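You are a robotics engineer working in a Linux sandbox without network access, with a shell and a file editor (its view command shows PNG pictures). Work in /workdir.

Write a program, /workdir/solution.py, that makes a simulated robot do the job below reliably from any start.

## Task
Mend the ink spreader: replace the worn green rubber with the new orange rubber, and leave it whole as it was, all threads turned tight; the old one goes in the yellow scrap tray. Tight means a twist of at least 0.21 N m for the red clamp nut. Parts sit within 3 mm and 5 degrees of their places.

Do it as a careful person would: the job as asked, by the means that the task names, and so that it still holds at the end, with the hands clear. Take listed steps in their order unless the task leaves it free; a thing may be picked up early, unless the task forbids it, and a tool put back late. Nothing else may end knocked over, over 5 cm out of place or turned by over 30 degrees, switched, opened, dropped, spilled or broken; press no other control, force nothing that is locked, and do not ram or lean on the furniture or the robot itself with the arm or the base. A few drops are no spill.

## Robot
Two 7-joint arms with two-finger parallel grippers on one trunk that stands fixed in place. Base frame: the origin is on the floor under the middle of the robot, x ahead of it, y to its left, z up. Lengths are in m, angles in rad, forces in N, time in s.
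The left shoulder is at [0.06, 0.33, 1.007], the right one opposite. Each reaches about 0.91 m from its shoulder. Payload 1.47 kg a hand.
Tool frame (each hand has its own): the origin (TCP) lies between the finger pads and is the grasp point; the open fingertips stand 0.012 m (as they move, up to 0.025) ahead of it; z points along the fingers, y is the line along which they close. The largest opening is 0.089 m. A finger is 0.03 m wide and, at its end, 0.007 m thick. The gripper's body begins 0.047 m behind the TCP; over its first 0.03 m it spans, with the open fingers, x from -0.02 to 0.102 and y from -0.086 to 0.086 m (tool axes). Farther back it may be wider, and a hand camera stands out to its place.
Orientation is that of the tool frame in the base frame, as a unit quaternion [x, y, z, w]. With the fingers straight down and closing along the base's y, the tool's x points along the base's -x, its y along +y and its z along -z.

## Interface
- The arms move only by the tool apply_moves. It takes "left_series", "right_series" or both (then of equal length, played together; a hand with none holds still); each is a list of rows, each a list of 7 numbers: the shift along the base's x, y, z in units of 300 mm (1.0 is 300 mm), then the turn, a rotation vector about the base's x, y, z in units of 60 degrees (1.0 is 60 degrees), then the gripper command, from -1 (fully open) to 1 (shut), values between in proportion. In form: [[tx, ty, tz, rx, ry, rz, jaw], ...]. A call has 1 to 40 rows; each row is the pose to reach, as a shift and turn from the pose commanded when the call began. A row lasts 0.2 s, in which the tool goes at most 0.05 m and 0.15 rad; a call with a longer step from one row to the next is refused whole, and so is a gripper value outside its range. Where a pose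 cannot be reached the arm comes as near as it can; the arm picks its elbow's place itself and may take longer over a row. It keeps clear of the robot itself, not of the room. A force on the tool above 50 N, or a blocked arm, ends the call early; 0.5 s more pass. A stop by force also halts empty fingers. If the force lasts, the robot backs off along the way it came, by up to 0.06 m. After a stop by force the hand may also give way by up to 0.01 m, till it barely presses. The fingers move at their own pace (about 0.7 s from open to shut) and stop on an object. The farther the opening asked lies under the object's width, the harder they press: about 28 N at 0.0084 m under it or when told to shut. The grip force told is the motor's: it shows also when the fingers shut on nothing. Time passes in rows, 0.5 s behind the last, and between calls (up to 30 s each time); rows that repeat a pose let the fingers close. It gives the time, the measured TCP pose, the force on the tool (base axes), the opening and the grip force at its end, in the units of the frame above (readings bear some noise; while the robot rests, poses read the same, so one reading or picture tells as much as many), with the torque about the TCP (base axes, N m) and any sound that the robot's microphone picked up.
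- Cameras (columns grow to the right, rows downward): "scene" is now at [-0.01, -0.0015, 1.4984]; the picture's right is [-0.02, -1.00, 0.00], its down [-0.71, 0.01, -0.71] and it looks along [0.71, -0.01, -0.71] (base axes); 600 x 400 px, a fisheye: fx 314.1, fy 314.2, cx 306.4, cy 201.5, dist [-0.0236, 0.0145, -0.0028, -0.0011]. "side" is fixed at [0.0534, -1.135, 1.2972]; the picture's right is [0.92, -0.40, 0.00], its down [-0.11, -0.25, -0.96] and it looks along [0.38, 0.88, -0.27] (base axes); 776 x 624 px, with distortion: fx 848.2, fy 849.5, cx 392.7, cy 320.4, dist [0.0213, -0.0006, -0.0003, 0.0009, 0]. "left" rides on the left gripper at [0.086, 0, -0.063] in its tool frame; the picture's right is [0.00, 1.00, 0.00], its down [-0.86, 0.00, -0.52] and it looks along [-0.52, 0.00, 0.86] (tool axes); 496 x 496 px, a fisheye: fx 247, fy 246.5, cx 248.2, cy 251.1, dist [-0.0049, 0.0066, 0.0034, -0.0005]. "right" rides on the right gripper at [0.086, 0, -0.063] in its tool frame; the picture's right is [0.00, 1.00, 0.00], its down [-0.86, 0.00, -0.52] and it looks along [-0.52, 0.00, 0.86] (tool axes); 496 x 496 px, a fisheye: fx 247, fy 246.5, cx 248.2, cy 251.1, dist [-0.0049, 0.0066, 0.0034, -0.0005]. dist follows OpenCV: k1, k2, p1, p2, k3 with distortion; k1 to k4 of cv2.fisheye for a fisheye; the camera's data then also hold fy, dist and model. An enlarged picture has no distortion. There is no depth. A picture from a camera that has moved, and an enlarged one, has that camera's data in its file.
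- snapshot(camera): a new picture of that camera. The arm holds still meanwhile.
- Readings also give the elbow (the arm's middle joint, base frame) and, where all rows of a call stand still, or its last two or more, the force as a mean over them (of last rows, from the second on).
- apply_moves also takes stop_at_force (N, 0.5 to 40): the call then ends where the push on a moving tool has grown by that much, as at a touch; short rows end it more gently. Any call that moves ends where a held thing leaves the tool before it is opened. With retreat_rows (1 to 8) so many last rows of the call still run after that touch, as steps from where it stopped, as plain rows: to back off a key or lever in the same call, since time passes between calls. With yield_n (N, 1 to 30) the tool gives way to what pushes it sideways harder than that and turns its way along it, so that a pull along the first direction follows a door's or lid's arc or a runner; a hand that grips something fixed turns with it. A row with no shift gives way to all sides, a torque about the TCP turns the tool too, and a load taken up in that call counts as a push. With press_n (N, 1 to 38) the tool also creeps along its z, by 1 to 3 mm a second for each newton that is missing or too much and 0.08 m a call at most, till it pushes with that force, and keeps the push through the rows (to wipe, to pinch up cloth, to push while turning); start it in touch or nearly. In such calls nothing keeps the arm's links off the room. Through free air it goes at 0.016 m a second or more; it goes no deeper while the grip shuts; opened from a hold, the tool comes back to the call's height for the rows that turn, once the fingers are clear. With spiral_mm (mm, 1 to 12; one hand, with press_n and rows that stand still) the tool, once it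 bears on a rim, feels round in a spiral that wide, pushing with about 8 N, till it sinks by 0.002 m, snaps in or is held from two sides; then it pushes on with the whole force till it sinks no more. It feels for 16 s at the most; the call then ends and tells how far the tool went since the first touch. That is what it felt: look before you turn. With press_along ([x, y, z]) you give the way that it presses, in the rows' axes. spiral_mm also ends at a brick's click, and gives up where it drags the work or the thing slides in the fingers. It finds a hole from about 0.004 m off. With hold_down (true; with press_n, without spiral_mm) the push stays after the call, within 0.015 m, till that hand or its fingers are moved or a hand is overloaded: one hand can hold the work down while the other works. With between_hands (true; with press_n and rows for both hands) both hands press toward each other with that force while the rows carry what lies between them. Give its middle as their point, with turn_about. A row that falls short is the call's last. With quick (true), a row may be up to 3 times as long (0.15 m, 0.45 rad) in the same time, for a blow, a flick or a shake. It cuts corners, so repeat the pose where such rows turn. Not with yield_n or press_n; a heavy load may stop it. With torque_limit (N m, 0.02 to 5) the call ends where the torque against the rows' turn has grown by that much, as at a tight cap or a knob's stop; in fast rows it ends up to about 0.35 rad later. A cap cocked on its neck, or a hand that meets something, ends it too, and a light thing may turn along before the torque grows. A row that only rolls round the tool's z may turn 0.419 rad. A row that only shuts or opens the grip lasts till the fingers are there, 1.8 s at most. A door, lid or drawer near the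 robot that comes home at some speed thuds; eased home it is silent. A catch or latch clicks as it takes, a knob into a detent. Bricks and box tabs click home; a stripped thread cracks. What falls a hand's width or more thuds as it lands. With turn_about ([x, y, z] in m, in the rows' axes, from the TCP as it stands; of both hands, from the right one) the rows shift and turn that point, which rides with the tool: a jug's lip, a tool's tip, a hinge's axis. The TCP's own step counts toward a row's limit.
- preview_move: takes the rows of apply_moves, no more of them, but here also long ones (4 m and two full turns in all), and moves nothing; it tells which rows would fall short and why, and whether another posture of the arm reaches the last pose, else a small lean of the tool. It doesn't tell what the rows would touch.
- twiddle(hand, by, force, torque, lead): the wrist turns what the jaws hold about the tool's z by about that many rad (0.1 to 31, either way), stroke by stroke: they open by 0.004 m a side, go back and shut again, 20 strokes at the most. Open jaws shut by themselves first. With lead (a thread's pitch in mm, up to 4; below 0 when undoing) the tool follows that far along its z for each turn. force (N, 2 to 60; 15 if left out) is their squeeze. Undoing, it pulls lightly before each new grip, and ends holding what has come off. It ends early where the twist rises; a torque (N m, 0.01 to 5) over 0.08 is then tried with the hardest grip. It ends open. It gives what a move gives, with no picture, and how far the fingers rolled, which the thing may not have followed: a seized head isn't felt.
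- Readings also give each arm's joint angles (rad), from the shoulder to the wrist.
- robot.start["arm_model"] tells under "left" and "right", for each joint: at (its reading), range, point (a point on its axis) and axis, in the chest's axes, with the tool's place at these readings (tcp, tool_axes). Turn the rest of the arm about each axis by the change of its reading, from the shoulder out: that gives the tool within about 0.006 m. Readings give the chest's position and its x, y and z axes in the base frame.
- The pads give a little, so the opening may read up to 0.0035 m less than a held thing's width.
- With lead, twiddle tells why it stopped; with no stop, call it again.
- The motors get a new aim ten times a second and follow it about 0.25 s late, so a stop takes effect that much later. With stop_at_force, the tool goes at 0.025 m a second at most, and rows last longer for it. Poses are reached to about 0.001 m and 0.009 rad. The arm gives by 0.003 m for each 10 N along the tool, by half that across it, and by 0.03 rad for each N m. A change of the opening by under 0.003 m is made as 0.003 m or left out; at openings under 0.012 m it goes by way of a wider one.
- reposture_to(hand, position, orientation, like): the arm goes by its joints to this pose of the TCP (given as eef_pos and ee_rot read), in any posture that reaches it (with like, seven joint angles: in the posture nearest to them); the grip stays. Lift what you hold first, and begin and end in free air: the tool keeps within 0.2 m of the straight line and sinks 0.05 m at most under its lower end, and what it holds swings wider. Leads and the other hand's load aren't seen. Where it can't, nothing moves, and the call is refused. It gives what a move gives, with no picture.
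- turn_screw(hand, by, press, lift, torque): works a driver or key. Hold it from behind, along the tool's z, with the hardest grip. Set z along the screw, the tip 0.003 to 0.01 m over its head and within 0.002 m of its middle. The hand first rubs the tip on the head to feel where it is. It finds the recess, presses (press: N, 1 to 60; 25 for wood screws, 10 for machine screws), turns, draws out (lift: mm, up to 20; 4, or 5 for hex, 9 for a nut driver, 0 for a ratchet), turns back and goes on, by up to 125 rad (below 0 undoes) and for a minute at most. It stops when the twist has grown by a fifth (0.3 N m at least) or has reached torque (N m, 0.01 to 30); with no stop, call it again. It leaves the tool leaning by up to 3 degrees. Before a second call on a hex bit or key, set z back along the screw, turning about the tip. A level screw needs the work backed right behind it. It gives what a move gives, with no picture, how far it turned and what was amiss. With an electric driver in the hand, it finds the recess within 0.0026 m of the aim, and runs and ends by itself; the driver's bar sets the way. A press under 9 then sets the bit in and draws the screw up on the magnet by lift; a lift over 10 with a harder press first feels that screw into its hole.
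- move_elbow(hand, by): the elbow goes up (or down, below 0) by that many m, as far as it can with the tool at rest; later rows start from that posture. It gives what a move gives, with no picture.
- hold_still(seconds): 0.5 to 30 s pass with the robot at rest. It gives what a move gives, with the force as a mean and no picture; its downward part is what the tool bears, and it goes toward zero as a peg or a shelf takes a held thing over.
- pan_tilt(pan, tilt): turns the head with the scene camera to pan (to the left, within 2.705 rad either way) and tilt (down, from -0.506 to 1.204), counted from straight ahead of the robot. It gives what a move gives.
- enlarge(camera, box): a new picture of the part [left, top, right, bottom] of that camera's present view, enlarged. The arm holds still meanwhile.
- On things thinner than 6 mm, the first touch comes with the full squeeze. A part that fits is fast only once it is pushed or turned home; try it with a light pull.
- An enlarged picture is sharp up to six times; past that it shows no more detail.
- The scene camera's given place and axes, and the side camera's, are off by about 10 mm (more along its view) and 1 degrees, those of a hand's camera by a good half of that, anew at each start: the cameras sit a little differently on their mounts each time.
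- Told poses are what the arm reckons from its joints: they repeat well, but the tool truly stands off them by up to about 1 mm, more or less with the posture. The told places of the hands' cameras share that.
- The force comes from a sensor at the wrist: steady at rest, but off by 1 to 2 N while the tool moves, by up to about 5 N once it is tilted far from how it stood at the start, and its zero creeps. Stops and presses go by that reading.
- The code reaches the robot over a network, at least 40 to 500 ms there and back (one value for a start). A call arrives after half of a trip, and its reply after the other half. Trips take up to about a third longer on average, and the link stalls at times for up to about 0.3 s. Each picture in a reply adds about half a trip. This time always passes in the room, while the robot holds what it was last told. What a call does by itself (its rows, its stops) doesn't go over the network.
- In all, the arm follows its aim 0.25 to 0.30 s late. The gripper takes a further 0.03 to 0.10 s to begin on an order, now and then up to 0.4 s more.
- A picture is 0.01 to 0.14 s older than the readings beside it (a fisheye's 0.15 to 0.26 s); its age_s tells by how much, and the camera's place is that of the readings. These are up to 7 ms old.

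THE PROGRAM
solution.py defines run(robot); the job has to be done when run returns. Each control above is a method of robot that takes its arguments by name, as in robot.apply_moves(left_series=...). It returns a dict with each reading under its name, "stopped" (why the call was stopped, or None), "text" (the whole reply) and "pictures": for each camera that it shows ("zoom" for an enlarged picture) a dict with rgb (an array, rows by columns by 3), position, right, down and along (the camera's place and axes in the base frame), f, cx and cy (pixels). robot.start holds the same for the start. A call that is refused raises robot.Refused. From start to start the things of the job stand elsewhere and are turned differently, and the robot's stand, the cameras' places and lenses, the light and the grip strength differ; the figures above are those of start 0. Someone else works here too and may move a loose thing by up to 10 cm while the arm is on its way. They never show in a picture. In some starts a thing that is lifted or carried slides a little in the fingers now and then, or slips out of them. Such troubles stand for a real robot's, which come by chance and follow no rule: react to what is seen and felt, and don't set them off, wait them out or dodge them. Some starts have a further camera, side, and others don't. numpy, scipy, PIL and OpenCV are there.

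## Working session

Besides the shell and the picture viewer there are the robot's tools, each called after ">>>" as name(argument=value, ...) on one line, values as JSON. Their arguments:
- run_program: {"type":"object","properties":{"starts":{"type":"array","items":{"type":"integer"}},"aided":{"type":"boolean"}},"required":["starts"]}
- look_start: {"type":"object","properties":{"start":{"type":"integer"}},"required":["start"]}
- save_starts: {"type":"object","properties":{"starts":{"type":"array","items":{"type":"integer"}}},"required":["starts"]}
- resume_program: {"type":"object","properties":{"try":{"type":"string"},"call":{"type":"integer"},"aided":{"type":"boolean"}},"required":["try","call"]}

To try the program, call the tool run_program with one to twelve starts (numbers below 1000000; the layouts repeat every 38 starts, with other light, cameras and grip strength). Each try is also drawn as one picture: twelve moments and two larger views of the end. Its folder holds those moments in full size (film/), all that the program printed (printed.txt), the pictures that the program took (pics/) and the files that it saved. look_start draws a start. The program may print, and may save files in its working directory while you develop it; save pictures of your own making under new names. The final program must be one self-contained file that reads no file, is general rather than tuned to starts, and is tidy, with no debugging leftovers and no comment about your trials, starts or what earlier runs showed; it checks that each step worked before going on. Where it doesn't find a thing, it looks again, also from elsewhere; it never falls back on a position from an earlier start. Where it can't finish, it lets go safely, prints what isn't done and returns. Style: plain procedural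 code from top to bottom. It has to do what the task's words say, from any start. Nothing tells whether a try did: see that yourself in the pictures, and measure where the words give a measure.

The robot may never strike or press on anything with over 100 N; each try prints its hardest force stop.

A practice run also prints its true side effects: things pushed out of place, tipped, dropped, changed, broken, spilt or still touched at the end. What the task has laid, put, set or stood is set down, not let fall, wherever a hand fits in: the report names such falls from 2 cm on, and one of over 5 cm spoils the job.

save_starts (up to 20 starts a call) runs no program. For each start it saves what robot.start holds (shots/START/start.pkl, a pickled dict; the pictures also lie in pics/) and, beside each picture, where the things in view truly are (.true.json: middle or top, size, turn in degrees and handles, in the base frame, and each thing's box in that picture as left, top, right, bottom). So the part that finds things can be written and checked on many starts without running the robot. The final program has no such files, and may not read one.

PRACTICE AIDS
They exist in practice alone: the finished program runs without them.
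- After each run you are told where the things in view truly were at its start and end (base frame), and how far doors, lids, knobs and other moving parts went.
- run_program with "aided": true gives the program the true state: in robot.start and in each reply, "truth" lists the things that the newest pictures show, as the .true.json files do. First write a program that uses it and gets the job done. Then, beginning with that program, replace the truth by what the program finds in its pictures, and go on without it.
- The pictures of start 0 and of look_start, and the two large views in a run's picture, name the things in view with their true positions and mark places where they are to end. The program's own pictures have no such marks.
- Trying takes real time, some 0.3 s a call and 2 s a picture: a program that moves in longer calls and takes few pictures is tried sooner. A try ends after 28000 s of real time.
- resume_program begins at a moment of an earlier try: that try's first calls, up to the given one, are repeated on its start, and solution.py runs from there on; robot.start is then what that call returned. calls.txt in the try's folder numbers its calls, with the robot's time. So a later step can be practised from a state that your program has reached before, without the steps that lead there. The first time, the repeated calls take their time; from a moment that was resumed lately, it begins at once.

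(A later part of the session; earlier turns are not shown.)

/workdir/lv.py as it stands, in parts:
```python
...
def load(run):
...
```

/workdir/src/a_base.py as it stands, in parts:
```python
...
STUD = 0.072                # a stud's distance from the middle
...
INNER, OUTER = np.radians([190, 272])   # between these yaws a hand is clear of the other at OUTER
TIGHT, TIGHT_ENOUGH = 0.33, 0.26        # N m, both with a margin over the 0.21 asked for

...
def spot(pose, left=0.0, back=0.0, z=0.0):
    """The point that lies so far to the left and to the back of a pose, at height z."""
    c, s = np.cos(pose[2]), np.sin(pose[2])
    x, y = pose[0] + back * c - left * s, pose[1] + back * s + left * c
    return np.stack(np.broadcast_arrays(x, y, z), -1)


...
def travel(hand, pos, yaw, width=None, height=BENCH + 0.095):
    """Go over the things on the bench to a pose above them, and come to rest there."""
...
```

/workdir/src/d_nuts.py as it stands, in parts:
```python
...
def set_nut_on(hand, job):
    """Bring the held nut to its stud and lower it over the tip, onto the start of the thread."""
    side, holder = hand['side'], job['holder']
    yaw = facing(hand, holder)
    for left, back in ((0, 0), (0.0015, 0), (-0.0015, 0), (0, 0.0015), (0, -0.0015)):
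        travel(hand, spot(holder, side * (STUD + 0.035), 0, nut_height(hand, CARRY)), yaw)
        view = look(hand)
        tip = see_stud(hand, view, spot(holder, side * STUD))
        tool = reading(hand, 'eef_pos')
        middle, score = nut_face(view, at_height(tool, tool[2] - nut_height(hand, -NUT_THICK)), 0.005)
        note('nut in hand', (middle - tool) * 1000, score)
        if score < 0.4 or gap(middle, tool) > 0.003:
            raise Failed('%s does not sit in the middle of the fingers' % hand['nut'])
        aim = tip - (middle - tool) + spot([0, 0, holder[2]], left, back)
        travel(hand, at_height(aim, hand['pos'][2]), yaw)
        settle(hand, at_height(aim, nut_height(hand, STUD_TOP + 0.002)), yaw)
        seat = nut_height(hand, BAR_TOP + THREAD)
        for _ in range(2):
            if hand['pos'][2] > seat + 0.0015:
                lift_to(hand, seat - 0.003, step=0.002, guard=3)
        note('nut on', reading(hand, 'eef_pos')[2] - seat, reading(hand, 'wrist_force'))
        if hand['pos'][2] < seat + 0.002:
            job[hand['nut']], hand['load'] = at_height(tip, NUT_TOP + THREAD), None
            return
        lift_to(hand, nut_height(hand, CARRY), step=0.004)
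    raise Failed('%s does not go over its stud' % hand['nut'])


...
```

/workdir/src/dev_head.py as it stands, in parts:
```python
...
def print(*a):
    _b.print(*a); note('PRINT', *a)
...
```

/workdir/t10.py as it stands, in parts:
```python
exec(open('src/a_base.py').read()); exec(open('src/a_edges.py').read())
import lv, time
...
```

```bash
cd /workdir; cat src/b_prep.py; cat build.py; cat src/dev_head.py; cat lg.sh
```

```text
# ---------------------------------------------------------------- taking hold and letting go

def take_hold(hand, point, yaw, width, what):
    """Come down round a thing of that width and shut the fingers, their tips ending at a point."""
    low = tool_height(hand, point[2], width)
    travel(hand, at_height(point, low + 0.03), yaw, width + 0.014)
    if gap(hand['pos'], point) > 0.003:
        raise Failed('%s is out of reach' % what)
    hand['unloaded'] = rest(hand)[0]
    for _ in range(2):
        if hand['pos'][2] > low + 0.002:
            lift_to(hand, low, step=0.005, guard=4)
    if hand['pos'][2] > low + 0.002:
        raise Failed('something is in the way of the fingers at %s' % what)
    set_jaws(hand, 0.0)
    if not holds(hand, width):
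        raise Failed('%s was not gripped' % what)


def take_as_load(hand, name, width):
    hand['load'] = {'name': name, 'width': width, 'home': hand['pos'], 'yaw': hand['yaw']}


def pull(hand):
    """How hard what the hand holds pulls it down."""
    return hand['unloaded'] - rest(hand)[0]


def lower_to_touch(hand, expected):
    """Lower the load until it rests on something. Returns how far above the expected TCP height."""
    for _ in range(4):
        start = hand['pos'][2]
        lift_to(hand, tool_height(hand, BENCH - 0.002, hand['load']['width']), step=0.003, guard=3.5)
        if abs(hand['pos'][2] - expected) < 0.002 or hand['pos'][2] > start - 0.002:
            break
    note('touch', hand['pos'][2] - expected)
    return hand['pos'][2] - expected


def release(hand):
    """Open the fingers a little and rise."""
    hand['load'] = None
    set_jaws(hand, min(float(reading(hand, 'width')) + 0.016, FULL_OPEN))
    move(hand, in_reach(hand, at_height(hand['pos'], max(hand['pos'][2], BENCH + 0.09))))


def let_go(hand, job):
    """After a trouble: put back what the hand still carries, or note where it was lost, and rise."""
    take_present_pose(hand)
    load = hand['load']
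    try:
        if load and holds(hand, load['width']):
            if gap(hand['pos'], load['home']) > 0.002:
                lift_to(hand, max(hand['pos'][2], tool_height(hand, CARRY + 0.003, load['width'])), step=0.004)
                move(hand, at_height(load['home'], hand['pos'][2]), load['yaw'], step=0.03, pause=2)
            lower_to_touch(hand, load['home'][2])
    except Failed:
        take_present_pose(hand)
    if load:
        job[load['name']][:2] += (hand['pos'] - load['home'])[:2]
    if hand['pos'][2] < BENCH + 0.088 or load:
        release(hand)


# ---------------------------------------------------------------- getting ready

def survey(hand, find, what):
    """Look over the hand's side of the bench from one place after another until find sees its thing."""
    side = hand['side']
    for x, y, z, yaw in ((0.54, 0.18, 0.25, 0.15), (0.60, 0.10, 0.22, 0.5), (0.46, 0.28, 0.30, 0.15),
                         (0.62, 0.26, 0.22, 1.2), (0.52, 0.02, 0.28, 0.6), (0.56, 0.20, 0.25, 3.1)):
        travel(hand, np.array([x, y * side, BENCH + z]), yaw * side, FULL_OPEN)
        found = find(look(hand))
        if found is not None:
            return found
    raise Failed('%s is not to be seen' % what)


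def see_spreader(view):
    return find_whole_spreader(view, [0.58, 0.0], 0.32)


def see_tray(view):
    pose, score = find_patch(view, 'yellow', (0.28, 0.13), TRAY_RIM - 0.005, [0.58, -0.28], 0.36)
    note('tray', pose, score)
    return pose if score > 0.42 else None


def see_stock(view):
    lie, score = find_strip(view, NEW, STOCK_TOP, [0.58, 0.28, 0.0], 0.22, np.radians(np.arange(-90, 90, 2.5)))
    note('stock', lie, score)
    return lie if score > 0.4 else None


def see_holder(view, top, centre, half):
    """The holder's pose, from its handle and the strip that lies uppermost on it; None if not seen."""
    strip, z = top
    rough, score = find_strip(view, strip, z, centre, half, np.radians(np.arange(-90, 90, 2.0)), handle=True)
    lie, shares = fit_strip(view, strip, rough, 0.0002)
    note('holder', rough[:3], score, lie[:3], shares)
    if score < 0.55:
        return None
    return lie[:3] if np.nansum(shares[:4]) > 2.1 else rough[:3]


def locate_holder(hand, job):
    """Send the other hand aside, hover over the holder and measure its pose afresh.

    While something lies across it and hides it, the pose last measured stands.
    """
    stand_by(hand['other'])
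    for _ in range(4):
        guess = job['holder']
        travel(hand, spot(guess, hand['side'] * 0.04, 0, BENCH + 0.125), facing(hand, guess), 0.065)
        seen = see_holder(look(hand), job['top'], guess, 0.13)
        if seen is None:
            try:
                job['holder'] = survey(hand, lambda view: see_holder(view, job['top'], guess, 0.2), 'the holder')
            except Failed:
                break
        else:
            job['holder'] = seen
            if gap(seen, guess) < 0.015 and abs(seen[2] - guess[2]) < 0.15:
                break
    return job['holder']


def find_spreader(hand, job):
    stand_by(hand['other'])
    job['holder'] = survey(hand, see_spreader, 'the spreader')


def calibrate(hand, job):
    """Work out how the hand's camera sits from views of the two nuts."""
    stand_by(hand['other'])
    side, spreader, sightings = hand['side'], job['holder'], []
    for yaw, z in ((3.0, 0.15), (1.0, 0.15), (1.3, 0.085), (3.0, 0.085), (4.7, 0.085), (4.9, 0.15)):
        travel(hand, spot(spreader, 0.05 * side, -0.005, BENCH + z), yaw * side, FULL_OPEN)
        view = look(hand)
        for nut in find_nuts(view, NUT_TOP, spreader, 0.12):
            for end in (-1, 1):
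                if gap(nut, spot(spreader, end * STUD)) < 0.035:
                    sightings.append((view['told'], end, project(view, nut)))

    def misfit(guess):
        errors = [guess[:7] / ([0.02] * 3 + [0.035] * 3 + [0.01])]
        for told, end, pixel in sightings:
            view, nut = mounted(told, guess[:7]), spot(guess[7:], end * STUD, 0, NUT_TOP)
            errors.append((project(view, nut) - pixel) / view['f'] * np.linalg.norm(nut - view['place']) * 1000)
        return np.concatenate(errors)

    fit = least_squares(misfit, np.r_[np.zeros(7), spreader], x_scale=0.001, loss='soft_l1', f_scale=0.3)
    note('calib', len(sightings), fit.x * 1000, np.abs(fit.fun[7:]).max(initial=0), np.std(fit.fun[7:]))
    if len(sightings) < 7 or np.percentile(abs(fit.fun[7:]), 85) > 0.7:
        find_spreader(hand, job)
        raise Failed('the views of the %s camera do not agree' % hand['name'])
    hand['mount'], job['holder'] = fit.x[:7], fit.x[7:]


def feel_height(hand, job):
    """Touch the clamp bar with the shut fingers, to know this arm's height error."""
    holder = locate_holder(hand, job)
    travel(hand, spot(holder, hand['side'] * 0.032, 0, BAR_TOP + 0.045), facing(hand, holder), 0.0)
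    expected = tool_height(hand, BAR_TOP, 0.0)
    touched = not lift_to(hand, expected - 0.006, step=0.003, guard=2.5)
    rise = reading(hand, 'eef_pos')[2] - expected
    note('rise', rise)
    if not touched or abs(rise) > 0.004:
        raise Failed('the clamp bar is not felt at its height')
    hand['rise'] += rise
    lift_to(hand, BENCH + 0.095)


def nearer_hand(hands, pose):
    return min(hands, key=lambda hand: gap(spot(pose, hand['side'] * 0.06), hand['shoulder']))


def overreach(hands, pose):
    """How far beyond the hands' easy reach the work lies with the holder at a pose."""
    return max(gap(spot(pose, hand['side'] * GRIP, PARK_BACK), hand['shoulder']) for hand in hands) - 0.684


def slide_spreader(hand, job, goal):
    """Take the assembled spreader by its end and slide it over the bench to a pose."""
    holder = locate_holder(hand, job)
    grip = (hand['side'] * 0.099, (OLD['front'] + OLD['back']) / 2)
    take_hold(hand, spot(holder, *grip, BENCH + 0.004), facing(hand, holder), OLD['back'] - OLD['front'], 'the spreader')
    if move(hand, spot(goal, *grip, hand['pos'][2]), facing(hand, goal), step=0.005, guard=12):
        job['holder'] = goal
    release(hand)
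    if gap(locate_holder(hand, job), goal) > 0.01:
        raise Failed('the spreader did not slide to its place')


def draw_near(hand, job):
    """Slide the spreader towards the robot if one of the hands could not work at it where it lies."""
    hands, goal = (hand, hand['other']), locate_holder(hand, job).copy()
    if overreach(hands, goal) > 0 or abs(goal[2]) > 0.75:
        job.setdefault('home', goal.copy())
        goal[2] = 0.0
        while overreach(hands, goal) > -0.004 and goal[0] > 0.45:
            goal[0] -= 0.002
        slide_spreader(hand, job, goal)
#!/usr/bin/env python3
"""build.py dev [run stateNo [extra.py]] | final"""
import sys,re,base64,subprocess
parts=[open(f'/workdir/src/{f}.py').read() for f in 'a_base a_edges b_prep c_strips d_nuts e_main'.split()]
if sys.argv[1]=='final':
    s=''.join(parts)
    s=''.join(l for l in s.splitlines(True) if not l.lstrip().startswith('note('))
else:
    s=parts[0]+open('/workdir/src/dev_head.py').read()+''.join(parts[1:])
    if len(sys.argv)>2:
        blob=base64.b64encode(open(f'/workdir/runs/{sys.argv[2]}/state{int(sys.argv[3]):02d}.pkl','rb').read()).decode()
        s=s.replace("    if not attempt(find_spreader, right, job):","    start_at = restore(left, right, job)\n    if False:")
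        s=s.replace("        note('STEP'","        if done < start_at: continue\n        if done == start_at and 'extra' in globals() and extra(left, right, job): return\n        note('STEP'")
        s+=f'''
def restore(left, right, job):
    import base64
    k, l, r, j = _pickle.loads(base64.b64decode({blob!r}))
    left.update(l); right.update(r); job.update(j)
    job['top'] = ({{x['name']: x for x in (PLATE, BAR, OLD, NEW)}}[job['top'][0]['name']], job['top'][1])
    return k
'''
        if len(sys.argv)>4: s+=open(sys.argv[4]).read()
    s+='\n\nrun = _wrap_run(run)\n'
open('/workdir/solution.py','w').write(s)
subprocess.run('cd /workdir; python3 -m py_compile solution.py && python3 undefined.py solution.py; wc -l solution.py',shell=True)
# ---- development wrapper
import time as _time, pickle as _pickle, builtins as _b, traceback as _tb
_LOG = open('log.txt', 'w'); _VIEWS = []; _N = [0]; _LAST = {}
def note(*a):
    _LOG.write('## ' + ' '.join(np.array2string(x, precision=4, suppress_small=True) if isinstance(x, np.ndarray) else (f'{x:.4f}' if isinstance(x, float) else str(x)) for x in a) + '\n'); _LOG.flush()
def print(*a):
    _b.print(*a); note('PRINT', *a)
_NAMES = {'spreader holder':'holder','new orange rubber':'new','clamp bar':'bar','red clamp nut':'nut','worn green rubber':'old','yellow scrap tray':'tray','rubber stock board':'board'}
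class _Proxy:
    def __init__(s, r): s._r = r; s.start = r.start; s.Refused = r.Refused; s.truth = r.start.get('truth'); s.clock = 0
    def __getattr__(s, name):
        def call(**kw):
            import sys
            who = []; f = sys._getframe(1)
            while f and len(who) < 7:
                who.append(f.f_code.co_name); f = f.f_back
            who = '<'.join([w for w in who if w not in ('play','move','run','_run','lift_to','<module>','_run_code','attempt','_run_module_as_main')][:3])
            r = getattr(s._r, name)(**kw); _N[0] += 1
            hs = [h for h in ('left','right') if h+'_series' in kw or kw.get('hand') == h] or ([_LAST['h']] if name == 'hold_still' and 'h' in _LAST else [])
            line = f"{_N[0]} {name[:5]} {who}"
            s.clock = r.get('clock', s.clock)
            for h in hs:
                if h+'_eef_pos' not in r: continue
                _LAST['h'] = h
                m = Rotation.from_quat(r[h+'_ee_rot']).as_matrix()
                line += f" {h[0]} t={r['clock']} p={r[h+'_eef_pos']} yaw={np.degrees(np.arctan2(-m[1,0],-m[0,0])):.1f} pit={np.degrees(m[2,0]):.1f} F={r[h+'_wrist_force']} T={r[h+'_torque']} w={r[h+'_width']} g={r[h+'_grasp_force']} q={np.round(r[h+'_joint angles'],1).tolist()}"
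            ex = [l[:200] for l in r['text'].split('\n') if not l.startswith(('clock','left_','right_','chest','head','left joints','right joints','taken')) and 'has an f' not in l]
            if ex: line += ' !! ' + ' | '.join(ex)
            if r.get('pictures'): line += f' pic{len(_VIEWS)}'
            _LOG.write(line + '\n')
            if r.get('truth') and r.get('pictures'):
                s.truth = r['truth']
                t = [f"{_NAMES[t['name']]} {t['centre']} {t['yaw']:.0f}/{t['tilt']}" for t in r['truth'] if t['name'] in _NAMES]
                new = [x for x in t if x not in _LAST.setdefault('t', set())]; _LAST['t'] |= set(t)
                if new: _LOG.write('      truth: ' + '; '.join(new) + '\n')
            _LOG.flush()
            if r.get('pictures'): _VIEWS.append({'who': who, 'call': _N[0], 'truth': r.get('truth')})
            return r
        return call
_look = look
def look(hand, box=None):
    v = _look(hand, box)
    _VIEWS[-1].update({k: x for k, x in v.items() if k not in ('rgb', 'told')}, hand=hand['name'])
    return v
def _wrap_run(fn):
    def _run(robot):
        t0 = _time.time()
        try: fn(_Proxy(robot))
        except Exception: note(_tb.format_exc()); raise
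        finally:
            _pickle.dump(_VIEWS, open('views.pkl', 'wb')); note('real', _time.time() - t0)
    return _run

def save_state(k, left, right, job):
    strip = lambda h: {a: b for a, b in h.items() if a not in ('robot', 'other')}
    _pickle.dump((k, strip(left), strip(right), job), open('state%02d.pkl' % k, 'wb')); return left['robot'].clock
#!/bin/bash
# lg.sh run from to : compact log
awk -v a=$2 -v b=$3 '/^[0-9]/{n=$1} n>=a && n<=b' runs/$1/log.txt | sed 's/apply //; s/look<look<//; s/ g=[0-9.]*//; s/: the force on the tool changed.*//' | cut -c1-${4:-190}
```

```bash
cd /workdir; cat src/c_strips.py
```

```text
# ---------------------------------------------------------------- bar and rubbers

def see_strip(view, strip, guess, half):
    """A strip's lie, looked for first where it should be and then all round; None if not seen."""
    near = guess[2] + np.radians(np.arange(-8, 9, 2))
    anyhow = np.radians(np.arange(-90, 90 if strip is BAR else 270, 2.5))
    searches = [(guess[3], 0.025, near), (guess[3], half, anyhow)]
    searches += [(BENCH + height + strip['thick'], half, anyhow) for height in (0.0, 0.015, 0.03)]
    for z, span, yaws in searches:
        rough, score = find_strip(view, strip, z, guess, span, yaws)
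        lie, shares = fit_any_height(view, strip, rough)
        note('see', strip['name'], score, lie, shares)
        if (score > 0.55 and np.nanmin(shares[:4], initial=1) > 0.45 and np.nansum(shares[:4]) > 2.1
                and np.nansum(shares[4:]) > 0.5):
            return lie
    return None


def locate_strip(hand, job, strip):
    """Hover over a strip and measure its lie."""
    name = strip['name']
    for _ in range(5):
        guess = job[name]
        travel(hand, spot(guess, hand['side'] * 0.04, 0, guess[3] + 0.105), facing(hand, guess), 0.065)
        lie = see_strip(look(hand), strip, guess, 0.15)
        job[name] = survey(hand, lambda view: see_strip(view, strip, guess, 0.3), name) if lie is None else lie
        if lie is not None and gap(lie, guess) < 0.015 and abs(wrap(lie[2] - guess[2])) < 0.15:
            return lie.copy()
    raise Failed('%s cannot be measured' % name)


def tool_frame(hand):
    return reading(hand, 'eef_pos'), Rotation.from_quat(reading(hand, 'ee_rot'))


def remember_grip(hand, lie):
    """Keep where the holes of the held strip are in the tool's frame."""
    place, turn = tool_frame(hand)
    hand['load']['holes'] = turn.inv().apply(on_strip(lie, np.array([-STUD, STUD])) - place)


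def held_lie(hand):
    place, turn = tool_frame(hand)
    right, left = place + turn.apply(hand['load']['holes'])
    return np.r_[pose_between(right, left), (right[2] + left[2]) / 2, (left[2] - right[2]) / (2 * STUD)]


def tool_pose_for(hand, pose, underside):
    """The tool's position, yaw and pitch that put the held strip level at a pose and a height."""
    right, left = hand['load']['holes']
    pitch = np.arctan((left - right)[2] / (left - right)[0])
    line = orientation(0.0, pitch).apply(left - right)
    yaw = facing(hand, pose)
    yaw += wrap(pose[2] + np.pi / 2 - np.arctan2(line[1], line[0]) - yaw)
    middle = spot(pose, 0, 0, underside + hand['load']['strip']['thick'])
    return middle - orientation(yaw, pitch).apply((right + left) / 2), yaw, pitch


def grip_shift(hand):
    """How the held strip is seen to lie against what is remembered: left, back, yaw, height at the grip, slope."""
    strip, lie = hand['load']['strip'], held_lie(hand)
    squash = (strip['back'] - strip['front'] - reading(hand, 'width')) / 2
    squeezed = dict(strip, front=strip['front'] + squash, back=strip['back'] - squash)
    seen, shares = fit_strip(look(hand), squeezed, lie, 0.01)
    shift = seen - lie
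    shift[:2] = Rotation.from_euler('z', -lie[2]).apply([*shift[:2], 0])[1::-1]
    shift[3] += shift[4] * hand['side'] * GRIP
    note('grip', shift * 1000, shares)
    if not min(shares[:2]) > 0.3 or np.nansum(shares[2:]) < 0.7:
        raise Failed('%s does not sit in the fingers as it should' % strip['name'])
    return shift


def check_grip(hand):
    """Look at the held strip and take in how it has slid. Lengthwise and in height only clear slides count."""
    shift = grip_shift(hand) - hand['load']['bias']
    shift *= abs(shift) > [0.002, 0.0, 0.0, 0.002, 0.012]
    lie = held_lie(hand)
    remember_grip(hand, np.r_[spot(lie, *shift[:2])[:2], lie[2] + shift[2],
                              lie[3] + shift[3] - shift[4] * hand['side'] * GRIP, lie[4] + shift[4]])


def take_strip(hand, job, strip):
    """Find a strip, grip it near the hand's end of it and lift it to carrying height."""
    lie = locate_strip(hand, job, strip)
    width = strip['back'] - strip['front']
    grip = on_strip(lie, hand['side'] * GRIP, (strip['front'] + strip['back']) / 2)
    take_hold(hand, grip + UP * (0.0012 - strip['thick']), facing(hand, lie), width, strip['name'])
    take_as_load(hand, strip['name'], width)
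    hand['load']['strip'] = strip
    remember_grip(hand, lie)
    most = np.array([0.0013, 0.0, 0.0, 0.001, 0.006])
    hand['load']['bias'] = np.clip(grip_shift(hand), -most, most)
    lowest = lie[3] - strip['thick'] - abs(lie[4]) * HALF_LENGTH
    start = hand['pos'][2]
    for height in (0.007, max(CARRY - lowest, 0.01)):
        lift_to(hand, start + height, step=0.004)
        if pull(hand) > 3.2:
            raise Failed('%s sticks' % strip['name'])
    check_grip(hand)
    carry_strip(hand, lie)


def carry_strip(hand, pose):
    """Carry the held strip level to above a pose."""
    pos, yaw, pitch = tool_pose_for(hand, pose, CARRY)
    if not move(hand, pos, yaw, pitch, step=0.03, pause=2):
        raise Failed('the %s hand cannot get to its place' % hand['name'])


def set_strip_down(hand, job, pose, floor):
    """Carry the held strip to a pose and set it down on the surface at that height."""
    name = hand['load']['name']
    carry_strip(hand, pose)
    check_grip(hand)
    carry_strip(hand, pose)
    above = lower_to_touch(hand, tool_pose_for(hand, pose, floor)[0][2])
    job[name] = held_lie(hand)
    release(hand)
    if abs(above) > 0.004:
        raise Failed('%s came to rest on something else' % name)


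def see_stud(hand, view, guess):
    """A stud's tip, from an enlarged picture of where it should be."""
    corner = np.round(project(view, at_height(guess, STUD_TOP - 0.002))) - 45
    corner = np.clip(corner, 0, np.array(view['rgb'].shape[1::-1]) - 90)
    tip, score = stud_tip(look(hand, [int(v) for v in (*corner, *(corner + 90))]), guess, 0.005)
    note('stud', (tip - at_height(guess, STUD_TOP)) * 1000, score)
    if score < 0.33:
        raise Failed('a stud is not to be seen')
    return tip


def locate_studs(hand, holder):
    """With a strip in the hand, go alongside the holder and measure both studs. Returns its pose."""
    side, strip = hand['side'], hand['load']['strip']
    aside = 0.05 if gap(spot(holder, 0, 0.05), hand['shoulder']) < reach_limit(CARRY + 0.03) else -0.05
    tips = {}
    for end, along in ((side, 0.0), (-side, -0.05)):
        carry_strip(hand, [*spot(holder, side * along, aside - (strip['front'] + strip['back']) / 2)[:2], holder[2]])
        tips[end] = see_stud(hand, look(hand), spot(holder, end * STUD))
    note('studs apart', gap(tips[1], tips[-1]))
    if abs(gap(tips[1], tips[-1]) - 2 * STUD) > 0.0015:
        raise Failed('the studs cannot be measured')
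    return pose_between(tips[-1], tips[1])


def slips_over_studs(hand):
    """From just above the studs, lower the held strip a little way: whether both holes take them."""
    free_force, free_torque = rest(hand)
    for depth, most in ((0.004, 4.5), (0.002, 3.0), (0.002, 1.8)):
        lift_to(hand, hand['pos'][2] - depth, step=0.002)
        force, torque = rest(hand)
        note('push', force - free_force, np.linalg.norm(torque - free_torque))
        if force - free_force > most or np.linalg.norm(torque - free_torque) > 0.25:
            return False
    return True


def work_down(hand):
    """Press the gripped strip lightly down the studs and let go, swaying it so that it cannot hang on them."""
    sway = [spot([0, 0, hand['yaw']], 0.002 * np.sin(phase), 0.0012 * np.sin(phase / 3))
            for phase in np.arange(1, 37) * np.pi / 3]
    play(hand, [row(shift, np.zeros(3), 0.0) for shift in sway], press_n=3)
    take_present_pose(hand)
    release(hand)


def lay_on_studs(hand, job):
    """Put the held strip over the studs and down on what lies uppermost on the holder."""
    name = hand['load']['name']
    for left, back in ((0, 0), (0.0015, 0), (-0.0015, 0), (0, 0.001), (0, -0.001)):
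        job['holder'] = locate_studs(hand, job['holder'])
        aim = [*spot(job['holder'], left, back)[:2], job['holder'][2]]
        carry_strip(hand, aim)
        check_grip(hand)
        settle(hand, *tool_pose_for(hand, aim, STUD_TOP + 0.002))
        if slips_over_studs(hand):
            note('seat at', tool_pose_for(hand, aim, job['top'][1])[0][2])
            job[name], hand['load'] = held_lie(hand), None
            work_down(hand)
            return
        lift_to(hand, tool_pose_for(hand, aim, CARRY)[0][2], step=0.004)
    raise Failed('%s does not go over the studs' % name)


def is_seated(hand, job, strip):
    """Whether a strip lies flat in its place on the holder. One that hangs on the studs is worked down."""
    holder, z = job['holder'], job['top'][1] + strip['thick']
    for last in (False, False, True):
        travel(hand, spot(holder, hand['side'] * 0.04, 0, z + 0.105), facing(hand, holder), 0.065)
        view = look(hand)
        rough, score = find_strip(view, strip, z, holder, 0.02, holder[2] + np.radians(np.arange(-4, 5, 2)))
        lie, shares = fit_any_height(view, strip, rough)
        note('laid', (lie - np.r_[holder, z, 0]) * 1000, score, shares)
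        if score < 0.55 or gap(lie, holder) > 0.008 or abs(lie[2] - holder[2]) > 0.04:
            return False
        if (shares[[0, 2, 3]].min() > 0.4 and gap(lie, holder) < 0.005 and abs(lie[3] - z) < 0.0025
                and abs(lie[4]) < 0.02):
            return True
        if not last:
            grip = spot(holder, hand['side'] * GRIP, (strip['front'] + strip['back']) / 2, job['top'][1] + 0.004)
            take_hold(hand, grip, facing(hand, holder), strip['back'] - strip['front'], strip['name'])
            move(hand, pitch=-0.03)
            work_down(hand)
    return False


def take_bar_off(hand, job):
    """Lift the clamp bar off the studs and lay it on the handle."""
    if BAR['name'] not in job:
        job[BAR['name']] = np.r_[locate_holder(hand, job), BAR_TOP, 0.0]
    take_strip(hand, job, BAR)
    job['top'] = (OLD, RUBBER_TOP)
    set_strip_down(hand, job, [*spot(job['holder'], 0, PARK_BACK)[:2], job['holder'][2]], HANDLE_TOP)


def locate_tray(hand, job):
    """Hover over the scrap tray and measure its pose."""
    for _ in range(5):
        guess = job['tray'] if 'tray' in job else survey(hand, see_tray, 'the scrap tray')
        travel(hand, spot(guess, hand['side'] * 0.04, 0, BENCH + 0.19), facing(hand, guess), 0.065)
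        tray = see_tray(look(hand))
        job['tray'] = survey(hand, see_tray, 'the scrap tray') if tray is None else tray
        if tray is not None and gap(tray, guess) < 0.03:
            return tray
    raise Failed('the scrap tray cannot be measured')


def lies_in_tray(hand, job):
    """Look whether the worn rubber lies on the tray's floor, all of it inside the rim."""
    lie, tray = locate_strip(hand, job, OLD), locate_tray(hand, job)
    corners = spot(lie, np.array([-HALF_LENGTH, HALF_LENGTH]), np.array([[OLD['front']], [OLD['back']]]))
    within = Rotation.from_euler('z', -tray[2]).apply(corners.reshape(4, 3) - at_height(tray, 0))
    note('in tray', abs(within).max(0), lie)
    return (abs(within) < [0.065, 0.14, 1]).all() and lie[3] < TRAY_RIM - 0.005


def scrap_old_rubber(hand, job):
    """Lift the worn rubber off the studs and lay it in the tray."""
    job.setdefault(OLD['name'], np.r_[job['holder'], RUBBER_TOP, 0.0])
    tray = locate_tray(hand, job)
    if gap(job[OLD['name']], tray) < 0.1 and lies_in_tray(hand, job):
        return
    take_strip(hand, job, OLD)
    job['top'] = (PLATE, PLATE_TOP)
    yaw = tray[2] + np.pi * round((job[OLD['name']][2] - tray[2]) / np.pi)
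    set_strip_down(hand, job, [*spot([*tray[:2], yaw], 0, 0.009)[:2], yaw], TRAY_FLOOR)
    if not lies_in_tray(hand, job):
        raise Failed('the worn rubber does not lie in the tray')


def put_strip_on(hand, job, strip):
    """Fetch a strip and lay it over the studs."""
    name = strip['name']
    if name not in job:
        stand_by(hand['other'])
        job[name] = survey(hand, see_stock, name)
    if gap(job[name], job['holder']) > 0.04:
        locate_holder(hand, job)
    if gap(job[name], job['holder']) > 0.01 or not is_seated(hand, job, strip):
        take_strip(hand, job, strip)
        lay_on_studs(hand, job)
        if not is_seated(hand, job, strip):
            raise Failed('%s does not lie in its place' % name)
    job['top'] = (strip, job['top'][1] + strip['thick'])
```

```bash
cd /workdir; for r in runs/019* runs/020*; do echo "== $r"; grep '## nut on\|## nut in hand\|PRINT Trouble' $r/log.txt | cut -c1-120; done
```

```text
== runs/019_start768
## PRINT Trouble: the clamp bar does not lie in its place.
## nut in hand [ -0.2    0.9  -15.32] 0.7249
## nut on -0.0016 [-0.2 -0.4  0.6]
## nut in hand [  0.    -1.2  -14.52] 0.8113
## nut on 0.0001 [ 0.5 -0.6 -0.3]
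== runs/019_start776
## nut in hand [ -0.4    1.1  -14.22] 0.7429
## nut on -0.0008 [0.4 0.4 0.9]
## nut in hand [  0.4   -1.9  -15.12] 0.8400
## nut on -0.0007 [-1.   0.3  0.5]
== runs/019_start781
## nut in hand [ -0.3    1.5  -14.62] 0.6948
## nut on 0.0029 [0.2 0.  0.1]
## nut in hand [ -0.4    0.5  -14.62] 0.7052
## nut on -0.0015 [-0.1 -0.1  0.2]
## nut in hand [ -0.7   -1.3  -15.32] 0.8452
## nut on -0.0005 [-0.4  0.  -0.8]
== runs/019_start794
## nut in hand [ -1.4    0.8  -13.92] 0.7178
## nut on -0.0009 [-0.2  0.1  0.5]
## nut in hand [  0.4   -0.6  -14.92] 0.8393
## nut on -0.0002 [-0.2  0.4  0.6]
== runs/020_start761
## PRINT Trouble: the right hand cannot get to its place.
## PRINT Trouble: the right hand cannot get to its place.
## PRINT Trouble: the clamp bar was not gripped.
## PRINT Trouble: the clamp bar was not gripped.
## PRINT Trouble: the clamp bar does not sit in the fingers as it should.
== runs/020_start763
## nut in hand [  0.2    1.1  -14.72] 0.7309
## nut on -0.0009 [ 0.1 -0.1  0.7]
## nut in hand [  0.1    0.6  -15.12] 0.8397
## nut on -0.0001 [ 0.  -0.3  0.6]
== runs/020_start764
## nut in hand [  0.2    1.9  -14.92] 0.8193
## nut on -0.0014 [-0.6  1.  -0.6]
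## nut in hand [  0.3   -1.1  -14.72] 0.7502
## nut on -0.0004 [-1.   0.1  0.5]
== runs/020_start767
## nut in hand [ -0.8    1.3  -13.92] 0.6821
## nut on 0.0011 [-1.1  0.2 -1.7]
## nut in hand [  0.2    0.   -14.52] 0.8336
## nut on -0.0000 [1.8 0.5 0.5]
== runs/020_start770
## nut in hand [ -0.1    1.4  -14.72] 0.8031
## nut on 0.0029 [-0.1  0.3  0.4]
## nut in hand [ -0.3    0.7  -14.72] 0.8054
## nut on 0.0023 [ 0.   0.2 -0.2]
## nut in hand [ -0.1    0.8  -14.72] 0.7975
## nut on 0.0030 [0.3 0.3 0.6]
## nut in hand [ -0.2    1.   -14.72] 0.8031
## nut on 0.0032 [0.1 0.1 0.7]
## nut in hand [ -0.2    1.4  -14.72] 0.7920
## nut on 0.0031 [0.4 0.3 0.2]
## PRINT Trouble: the left nut does not go over its stud.
## nut in hand [  0.1    1.7  -14.72] 0.8079
## nut on -0.0006 [0.6 0.1 0.4]
## nut in hand [  0.    -0.8  -15.02] 0.8049
## nut on -0.0006 [0.5 0.3 0.2]
== runs/020_start773
## nut in hand [  0.     0.8  -14.92] 0.7537
## nut on -0.0007 [0.5 0.6 0.3]
## nut in hand [ -0.3   -2.4  -14.92] 0.7190
## nut on 0.0039 [0.  0.  0.3]
## nut in hand [ -0.1   -2.1  -14.92] 0.7311
## nut on 0.0040 [0.1 0.1 0.5]
## nut in hand [ -0.2   -1.7  -14.92] 0.7348
## nut on -0.0008 [-0.6  0.1  0.4]
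== runs/020_start779
## nut in hand [ -0.5    1.2  -14.82] 0.7538
## nut on -0.0012 [ 1.8 -0.9  0.6]
## nut in hand [  0.8   -2.2  -14.62] 0.8354
## nut on 0.0026 [-0.8 -0.2  0.4]
## nut in hand [  0.2   -1.4  -14.62] 0.8463
## nut on 0.0044 [-0.3  0.   1.1]
## nut in hand [  0.5   -1.5  -14.62] 0.8446
## nut on 0.0042 [-0.6  0.   1.2]
## nut in hand [  0.3   -1.3  -14.62] 0.8437
## nut on 0.0038 [-0.7 -0.5  1.3]
## nut in hand [  0.3   -1.4  -14.62] 0.8414
## nut on -0.0003 [0.7 0.6 1.5]
== runs/020_start780
## nut in hand [  0.1    0.3  -14.72] 0.7515
## nut on -0.0005 [-0.7  0.3  0.4]
## nut in hand [  0.1   -1.9  -14.72] 0.7190
## nut on -0.0007 [ 0.4 -0.1  0. ]
== runs/020_start784
## nut in hand [  0.3    1.   -14.42] 0.7385
## nut on -0.0015 [ 0.  -0.1  0.6]
## nut in hand [  0.5   -2.   -14.62] 0.7471
## nut on -0.0006 [ 0.1 -0.4  0.2]
== runs/020_start789
## nut in hand [ -0.1    2.   -14.42] 0.6338
## nut on -0.0010 [0.2 0.1 0.1]
## nut in hand [  0.2   -0.1  -14.42] 0.7981
## nut on -0.0001 [ 0.3  0.4 -1.8]
== runs/020_start792
## PRINT Trouble: a stud is not to be seen.
## nut in hand [ -0.2    0.9  -15.42] 0.7205
## nut on -0.0007 [0.  0.  0.3]
## nut in hand [  0.2   -0.6  -15.12] 0.8158
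## nut on -0.0002 [-1.   0.2 -0.4]
== runs/020_start797
## nut in hand [  0.7    1.6  -14.92] 0.8271
## nut on -0.0012 [-0.7  0.3  0.6]
## nut in hand [  0.2   -0.8  -15.02] 0.7278
## nut on -0.0004 [-0.8  0.3  0. ]
```

```bash
cd /workdir; n=$(grep -n '## nut in hand' runs/020_start779/log.txt | sed -n 2p | cut -d: -f1); sed -n "$((n-8)),$((n+50))p" runs/020_start779/log.txt | cut -c1-230; python3 -c "
import pickle
v=pickle.load(open('runs/020_start779/views.pkl','rb'))
for x in v:
    if 'set_nut_on' in x['who']: print(x['who'],x['call'],x['truth']); break
"
```

```text
357 apply take_hold<grip_nut<pick_up_nut r t=586.5 p=[0.6648, -0.0257, 0.8774] yaw=-72.6 pit=0.5 F=[-0.3, -0.1, 0.7] T=[0.0, -0.03, 0.0] w=0.0448 g=0.0 q7=-1.374
358 apply set_jaws<take_hold<grip_nut r t=588.1 p=[0.6648, -0.0257, 0.8775] yaw=-72.6 pit=0.5 F=[-0.1, -0.1, 0.7] T=[-0.01, 0.0, 0.0] w=0.0319 g=28.1 q7=-1.374
359 apply lift_nut<pick_up_nut<put_nut_on r t=590.9 p=[0.6645, -0.0258, 0.9226] yaw=-72.6 pit=0.5 F=[-0.3, 0.0, 0.3] T=[-0.01, -0.03, -0.02] w=0.0319 g=27.6 q7=-1.375
360 apply travel<set_nut_on<put_nut_on r t=592.4 p=[0.6068, -0.0701, 0.9222] yaw=-72.5 pit=0.5 F=[-0.3, 0.0, 0.4] T=[-0.01, -0.04, -0.01] w=0.0316 g=28.0 q7=-1.396
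361 snaps look<look<set_nut_on pic69
      truth: nut [0.607, -0.071, 0.902] -21/2
362 enlar look<look<see_stud pic70
## stud [ 0.2 -0.8  0. ] 0.6433
## nut in hand [  0.8   -2.2  -14.62] 0.8354
363 apply travel<set_nut_on<put_nut_on r t=594.4 p=[0.5967, -0.0346, 0.9226] yaw=-72.5 pit=0.5 F=[-0.2, 0.3, 0.4] T=[-0.06, -0.01, 0.0] w=0.0316 g=27.7 q7=-1.346
364 apply settle<set_nut_on<put_nut_on r t=595.7 p=[0.5965, -0.035, 0.9165] yaw=-72.5 pit=0.5 F=[-0.3, 0.0, 0.6] T=[-0.01, -0.03, -0.01] w=0.0316 g=27.5 q7=-1.346
365 apply settle<set_nut_on<put_nut_on r t=596.8 p=[0.5967, -0.0364, 0.9167] yaw=-73.0 pit=0.5 F=[-0.4, 0.2, 0.3] T=[-0.05, -0.05, -0.01] w=0.0316 g=27.7 q7=-1.339
366 apply set_nut_on<put_nut_on r t=598.4 p=[0.5967, -0.0365, 0.9137] yaw=-73.0 pit=0.5 F=[-0.5, -0.5, 1.1] T=[-0.04, -0.02, 0.0] w=0.0316 g=28.5 q7=-1.339 !! stopped in row 4 (right hand): the force on the tool changed by as much
367 apply set_nut_on<put_nut_on r t=599.8 p=[0.5969, -0.0361, 0.9128] yaw=-73.0 pit=0.3 F=[-0.8, -0.2, 0.4] T=[-0.21, 0.12, -0.02] w=0.0316 g=27.9 q7=-1.337 !! stopped in row 3 (right hand): the force on the tool changed by as muc
## nut on 0.0026 [-0.8 -0.2  0.4]
368 apply set_nut_on<put_nut_on r t=601.1 p=[0.5968, -0.0362, 0.9237] yaw=-73.0 pit=0.5 F=[-0.4, 0.0, 0.1] T=[-0.01, -0.05, -0.02] w=0.0316 g=27.7 q7=-1.339
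369 apply travel<set_nut_on<put_nut_on r t=602.4 p=[0.6076, -0.0709, 0.9228] yaw=-72.5 pit=0.5 F=[-0.4, 0.0, 0.6] T=[-0.02, -0.04, -0.01] w=0.0316 g=27.8 q7=-1.408
370 snaps look<look<set_nut_on pic71
      truth: holder [0.611, 0.042, 0.868] -73/0; new [0.568, 0.03, 0.862] -73/0; bar [0.576, 0.032, 0.871] -73/0; nut [0.608, -0.072, 0.902] -21/1
371 enlar look<look<see_stud pic72
## stud [0.1 0.1 0. ] 0.6244
## nut in hand [  0.2   -1.4  -14.62] 0.8463
372 apply travel<set_nut_on<put_nut_on r t=604.4 p=[0.5969, -0.0336, 0.923] yaw=-72.5 pit=0.5 F=[-0.4, 0.2, 0.3] T=[-0.04, -0.05, -0.01] w=0.0316 g=27.5 q7=-1.34
373 apply settle<set_nut_on<put_nut_on r t=605.7 p=[0.5966, -0.0338, 0.9175] yaw=-72.5 pit=0.5 F=[-0.4, 0.1, 0.5] T=[-0.02, -0.06, -0.01] w=0.0316 g=27.2 q7=-1.34
374 apply settle<set_nut_on<put_nut_on r t=606.8 p=[0.5965, -0.035, 0.9175] yaw=-73.0 pit=0.4 F=[-0.3, 0.1, 0.4] T=[-0.02, -0.06, 0.0] w=0.0316 g=27.8 q7=-1.333
375 apply set_nut_on<put_nut_on r t=608.2 p=[0.5968, -0.0349, 0.9146] yaw=-73.0 pit=0.4 F=[-0.1, -0.1, 1.0] T=[0.0, -0.01, -0.01] w=0.0316 g=27.2 q7=-1.333 !! stopped in row 4 (right hand): the force on the tool changed by as much
376 apply set_nut_on<put_nut_on r t=609.5 p=[0.597, -0.0347, 0.9146] yaw=-73.0 pit=0.4 F=[-0.3, 0.0, 1.1] T=[0.0, -0.02, -0.01] w=0.0316 g=27.8 q7=-1.332 !! stopped in row 3 (right hand): the force on the tool changed by as much a
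## nut on 0.0044 [-0.3  0.   1.1]
377 apply set_nut_on<put_nut_on r t=610.9 p=[0.5967, -0.0347, 0.9225] yaw=-73.0 pit=0.4 F=[-0.3, 0.0, 0.3] T=[-0.02, -0.02, -0.01] w=0.0316 g=26.5 q7=-1.333
378 apply travel<set_nut_on<put_nut_on r t=612.2 p=[0.6077, -0.0702, 0.9223] yaw=-72.5 pit=0.6 F=[-0.3, 0.3, 0.5] T=[-0.04, -0.02, -0.01] w=0.0316 g=27.5 q7=-1.405
379 snaps look<look<set_nut_on pic73
      truth: nut [0.608, -0.071, 0.902] -21/1
380 enlar look<look<see_stud pic74
      truth: nut [0.608, -0.071, 0.901] -21/1
## stud [ 0.2 -0.4  0. ] 0.5991
## nut in hand [  0.5   -1.5  -14.62] 0.8446
381 apply travel<set_nut_on<put_nut_on r t=614.1 p=[0.5974, -0.0371, 0.9223] yaw=-72.5 pit=0.6 F=[-0.6, 0.1, 0.5] T=[-0.02, -0.08, -0.01] w=0.0316 g=27.4 q7=-1.344
382 apply settle<set_nut_on<put_nut_on r t=615.5 p=[0.5977, -0.0371, 0.9162] yaw=-72.5 pit=0.6 F=[-0.5, -0.1, 0.4] T=[0.0, -0.07, -0.01] w=0.0316 g=27.5 q7=-1.342
383 apply settle<set_nut_on<put_nut_on r t=616.6 p=[0.5976, -0.038, 0.9163] yaw=-73.0 pit=0.5 F=[-0.3, 0.0, 0.4] T=[-0.02, -0.03, 0.0] w=0.0316 g=27.8 q7=-1.335
384 apply set_nut_on<put_nut_on r t=617.9 p=[0.5975, -0.0378, 0.9144] yaw=-73.0 pit=0.5 F=[-0.3, 0.1, 1.1] T=[-0.01, 0.0, 0.0] w=0.0316 g=27.7 q7=-1.335 !! stopped in row 3 (right hand): the force on the tool changed by as much as
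385 apply set_nut_on<put_nut_on r t=619.1 p=[0.5977, -0.0377, 0.9144] yaw=-73.0 pit=0.5 F=[-0.6, 0.0, 1.2] T=[-0.03, -0.02, 0.01] w=0.0316 g=27.1 q7=-1.335 !! stopped in row 3 (right hand): the force on the tool changed by as much
## nut on 0.0042 [-0.6  0.   1.2]
386 apply set_nut_on<put_nut_on r t=620.5 p=[0.5969, -0.0378, 0.9226] yaw=-73.0 pit=0.5 F=[-0.3, -0.1, 0.4] T=[0.0, -0.03, -0.01] w=0.0316 g=27.5 q7=-1.335
387 apply travel<set_nut_on<put_nut_on r t=621.8 p=[0.6077, -0.0699, 0.9221] yaw=-72.5 pit=0.4 F=[-0.4, -0.1, 0.4] T=[0.01, -0.04, -0.01] w=0.0316 g=27.6 q7=-1.403
388 snaps look<look<set_nut_on pic75
389 enlar look<look<see_stud pic76
## stud [-0.1 -0.2  0. ] 0.6190
## nut in hand [  0.3   -1.3  -14.62] 0.8437
390 apply travel<set_nut_on<put_nut_on r t=623.8 p=[0.5988, -0.0352, 0.9226] yaw=-72.5 pit=0.5 F=[-0.4, -0.1, 0.6] T=[0.0, -0.04, -0.01] w=0.0311 g=25.7 q7=-1.339
391 apply settle<set_nut_on<put_nut_on r t=625.1 p=[0.5985, -0.0356, 0.9167] yaw=-72.5 pit=0.4 F=[-0.4, -0.3, 0.6] T=[0.02, -0.04, -0.01] w=0.0311 g=25.8 q7=-1.339
392 apply settle<set_nut_on<put_nut_on r t=626.2 p=[0.5986, -0.0355, 0.9168] yaw=-73.0 pit=0.5 F=[-0.3, -0.2, 0.4] T=[0.02, -0.01, -0.02] w=0.0311 g=25.6 q7=-1.33
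393 apply settle<set_nut_on<put_nut_on r t=627.4 p=[0.5975, -0.0355, 0.9166] yaw=-73.0 pit=0.5 F=[-0.3, -0.1, 0.3] T=[0.01, -0.03, -0.02] w=0.0311 g=25.9 q7=-1.33
394 apply settle<set_nut_on<put_nut_on r t=628.5 p=[0.5985, -0.0367, 0.9164] yaw=-73.0 pit=0.5 F=[-0.3, -0.1, 0.3] T=[0.01, -0.02, -0.02] w=0.0311 g=25.9 q7=-1.332
395 apply settle<set_nut_on<put_nut_on r t=629.6 p=[0.5975, -0.0355, 0.9166] yaw=-73.0 pit=0.5 F=[-0.5, -0.2, 0.4] T=[0.01, -0.05, -0.01] w=0.0311 g=25.0 q7=-1.33
396 apply set_nut_on<put_nut_on r t=631.0 p=[0.5974, -0.0358, 0.9141] yaw=-73.0 pit=0.5 F=[-0.5, -0.7, 0.8] T=[0.02, 0.0, -0.01] w=0.0311 g=25.7 q7=-1.328 !! stopped in row 3 (right hand): the force on the tool changed by as much 
397 apply set_nut_on<put_nut_on r t=632.4 p=[0.5974, -0.0358, 0.914] yaw=-73.0 pit=0.5 F=[-0.7, -0.5, 1.3] T=[-0.01, -0.02, -0.02] w=0.0311 g=26.1 q7=-1.328 !! stopped in row 3 (right hand): the force on the tool changed by as muc
## nut on 0.0038 [-0.7 -0.5  1.3]
398 apply set_nut_on<put_nut_on r t=633.7 p=[0.5974, -0.0356, 0.9231] yaw=-73.0 pit=0.5 F=[-0.6, 0.0, 0.4] T=[0.0, -0.07, -0.02] w=0.0311 g=25.9 q7=-1.33
399 apply travel<set_nut_on<put_nut_on r t=635.0 p=[0.6075, -0.0699, 0.9224] yaw=-72.5 pit=0.6 F=[-0.3, 0.0, 0.3] T=[-0.01, -0.04, -0.02] w=0.0311 g=25.8 q7=-1.4
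look<look<set_nut_on 310 [{'name': 'spreader holder', 'centre': [0.613, 0.045, 0.868], 'size': [0.22, 0.103, 0.037], 'yaw': -71.0, 'tilt': 0, 'foot_top_z': [0.85, 0.887]}, {'name': 'new orange rubber', 'centre': [0.57, 0.031, 0.862], 'size': [0.22, 0.048, 0.009], 'yaw': -71.0, 'tilt': 0, 'foot_top_z': [0.858, 0.867]}, {'name': 'clamp bar', 'centre': [0.579, 0.033, 0.871], 'size': [0.22, 0.026, 0.008], 'yaw': -71.0, 'tilt': 0, 'foot_top_z': [0.867, 0.875]}, {'name': 'red clamp nut', 'centre': [0.543, 0.135, 0.902], 'size': [0.032, 0.032, 0.013], 'yaw': -149.0, 'tilt': 1, 'foot_top_z': [0.895, 0.908]}, {'name': 'red clamp nut', 'centre': [0.665, -0.027, 0.856], 'size': [0.032, 0.032, 0.013], 'yaw': -21.0, 'tilt': 0, 'foot_top_z': [0.85, 0.863]}, {'name': 'worn green rubber', 'centre': [0.61, -0.234, 0.858], 'size': [0.22, 0.048, 0.009], 'yaw': -90.0, 'tilt': 0, 'foot_top_z': [0.854, 0.863]}, {'name': 'scrap', 'top': [0.609, -0.237, 0.854], 'size': [0.272, 0.122], 'yaw': -91.0}, {'name': 'rubber stock board', 'centre': [0.622, 0.34, 0.858], 'size': [0.26, 0.1, 0.016], 'yaw': -82.0, 'tilt': 0, 'foot_top_z': [0.85, 0.866]}, {'name': 'yellow scrap tray', 'centre': [0.609, -0.237, 0.862], 'size': [0.28, 0.13, 0.025], 'yaw': -91.0, 'tilt': 0, 'foot_top_z': [0.85, 0.875]}, {'name': 'first near register stop', 'centre': [0.442, -0.596, 0.843], 'handles': [[0.438, -0.597, 0.854]], 'moves': 'slides', 'axis': [0.0, -1.0, 0.0], 'now': 0.0, 'shut_open': [-0.04, 0.04]}, {'name': 'front panel of the first station', 'centre': [0.677, -0.582, 0.85], 'corners': [[0.752, -0.431, 0.85], [0.638, -0.425, 0.85], [0.634, -0.725, 0.85], [0.74, -0.749, 0.85]], 'top_z': 0.85, 'own_corners': [[0.638, -0.425, 0.85], [0.634, -0.725, 0.85], [0.74, -0.749, 0.85], [0.752, -0.431, 0.85]], 'lies_open': 1.0},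 {'name': 'spreader leaflet', 'centre': [0.907, 0.022, 0.983], 'size': [0.42, 0.193, 0.265], 'yaw': -85.0, 'tilt': 0, 'foot_top_z': [0.85, 1.115]}]
```

```bash
cd /workdir; python3 - <<'E'
import re
s=open('src/d_nuts.py').read()
s=s.replace("""    for left, back in ((0, 0), (0.0015, 0), (-0.0015, 0), (0, 0.0015), (0, -0.0015)):
        travel(hand, spot(holder, side * (STUD + 0.035)""","""    for left, back in TRIES:
        travel(hand, spot(holder, side * (STUD + 0.035)""")
s=s.replace("spot([0, 0, holder[2]], left, back)","spot([0, 0, holder[2]], -side * left, back)")
open('src/d_nuts.py','w').write(s)
s=open('src/a_base.py').read()
s=s.replace("TIGHT, TIGHT_ENOUGH =","""TRIES = np.array([(0, 0), (-15, 0), (8, 13), (8, -13), (-8, 13), (-8, -13), (15, 0)]) / 10000    # aims round a stud
TIGHT, TIGHT_ENOUGH =""")
open('src/a_base.py','w').write(s)
E
grep -n "TRIES\|side \* left" src/*.py; ./build.py dev
```

```text
src/a_base.py:54:TRIES = np.array([(0, 0), (-15, 0), (8, 13), (8, -13), (-8, 13), (-8, -13), (15, 0)]) / 10000    # aims round a stud
src/d_nuts.py:171:    for left, back in TRIES:
src/d_nuts.py:180:        aim = tip - (middle - tool) + spot([0, 0, holder[2]], -side * left, back)
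unused: []
1400 solution.py
```

```bash
cd /workdir; python3 - <<'E'
s=open('src/d_nuts.py').read()
s=s.replace("for left, back in TRIES:","for outward, back in AIMS:").replace("-side * left, back)","side * outward, back)")
open('src/d_nuts.py','w').write(s)
s=open('src/a_base.py').read()
s=s.replace("TRIES = np.array([(0, 0), (-15, 0), (8, 13), (8, -13), (-8, 13), (-8, -13), (15, 0)]) / 10000    # aims round a stud",
"AIMS = np.array([(0, 0), (15, 0), (-8, 13), (-8, -13), (8, 13), (8, -13), (-15, 0)]) / 10000   # tried round a stud")
open('src/a_base.py','w').write(s)
s=open('src/c_strips.py').read()
s=s.replace("for left, back in ((0, 0), (0.0015, 0), (-0.0015, 0), (0, 0.001), (0, -0.001)):","for left, back in AIMS:")
open('src/c_strips.py','w').write(s)
E
grep -n "AIMS" src/*.py; ./build.py dev
```

```text
src/a_base.py:54:AIMS = np.array([(0, 0), (15, 0), (-8, 13), (-8, -13), (8, 13), (8, -13), (-15, 0)]) / 10000   # tried round a stud
src/c_strips.py:175:    for left, back in AIMS:
src/d_nuts.py:171:    for outward, back in AIMS:
unused: []
1400 solution.py
```

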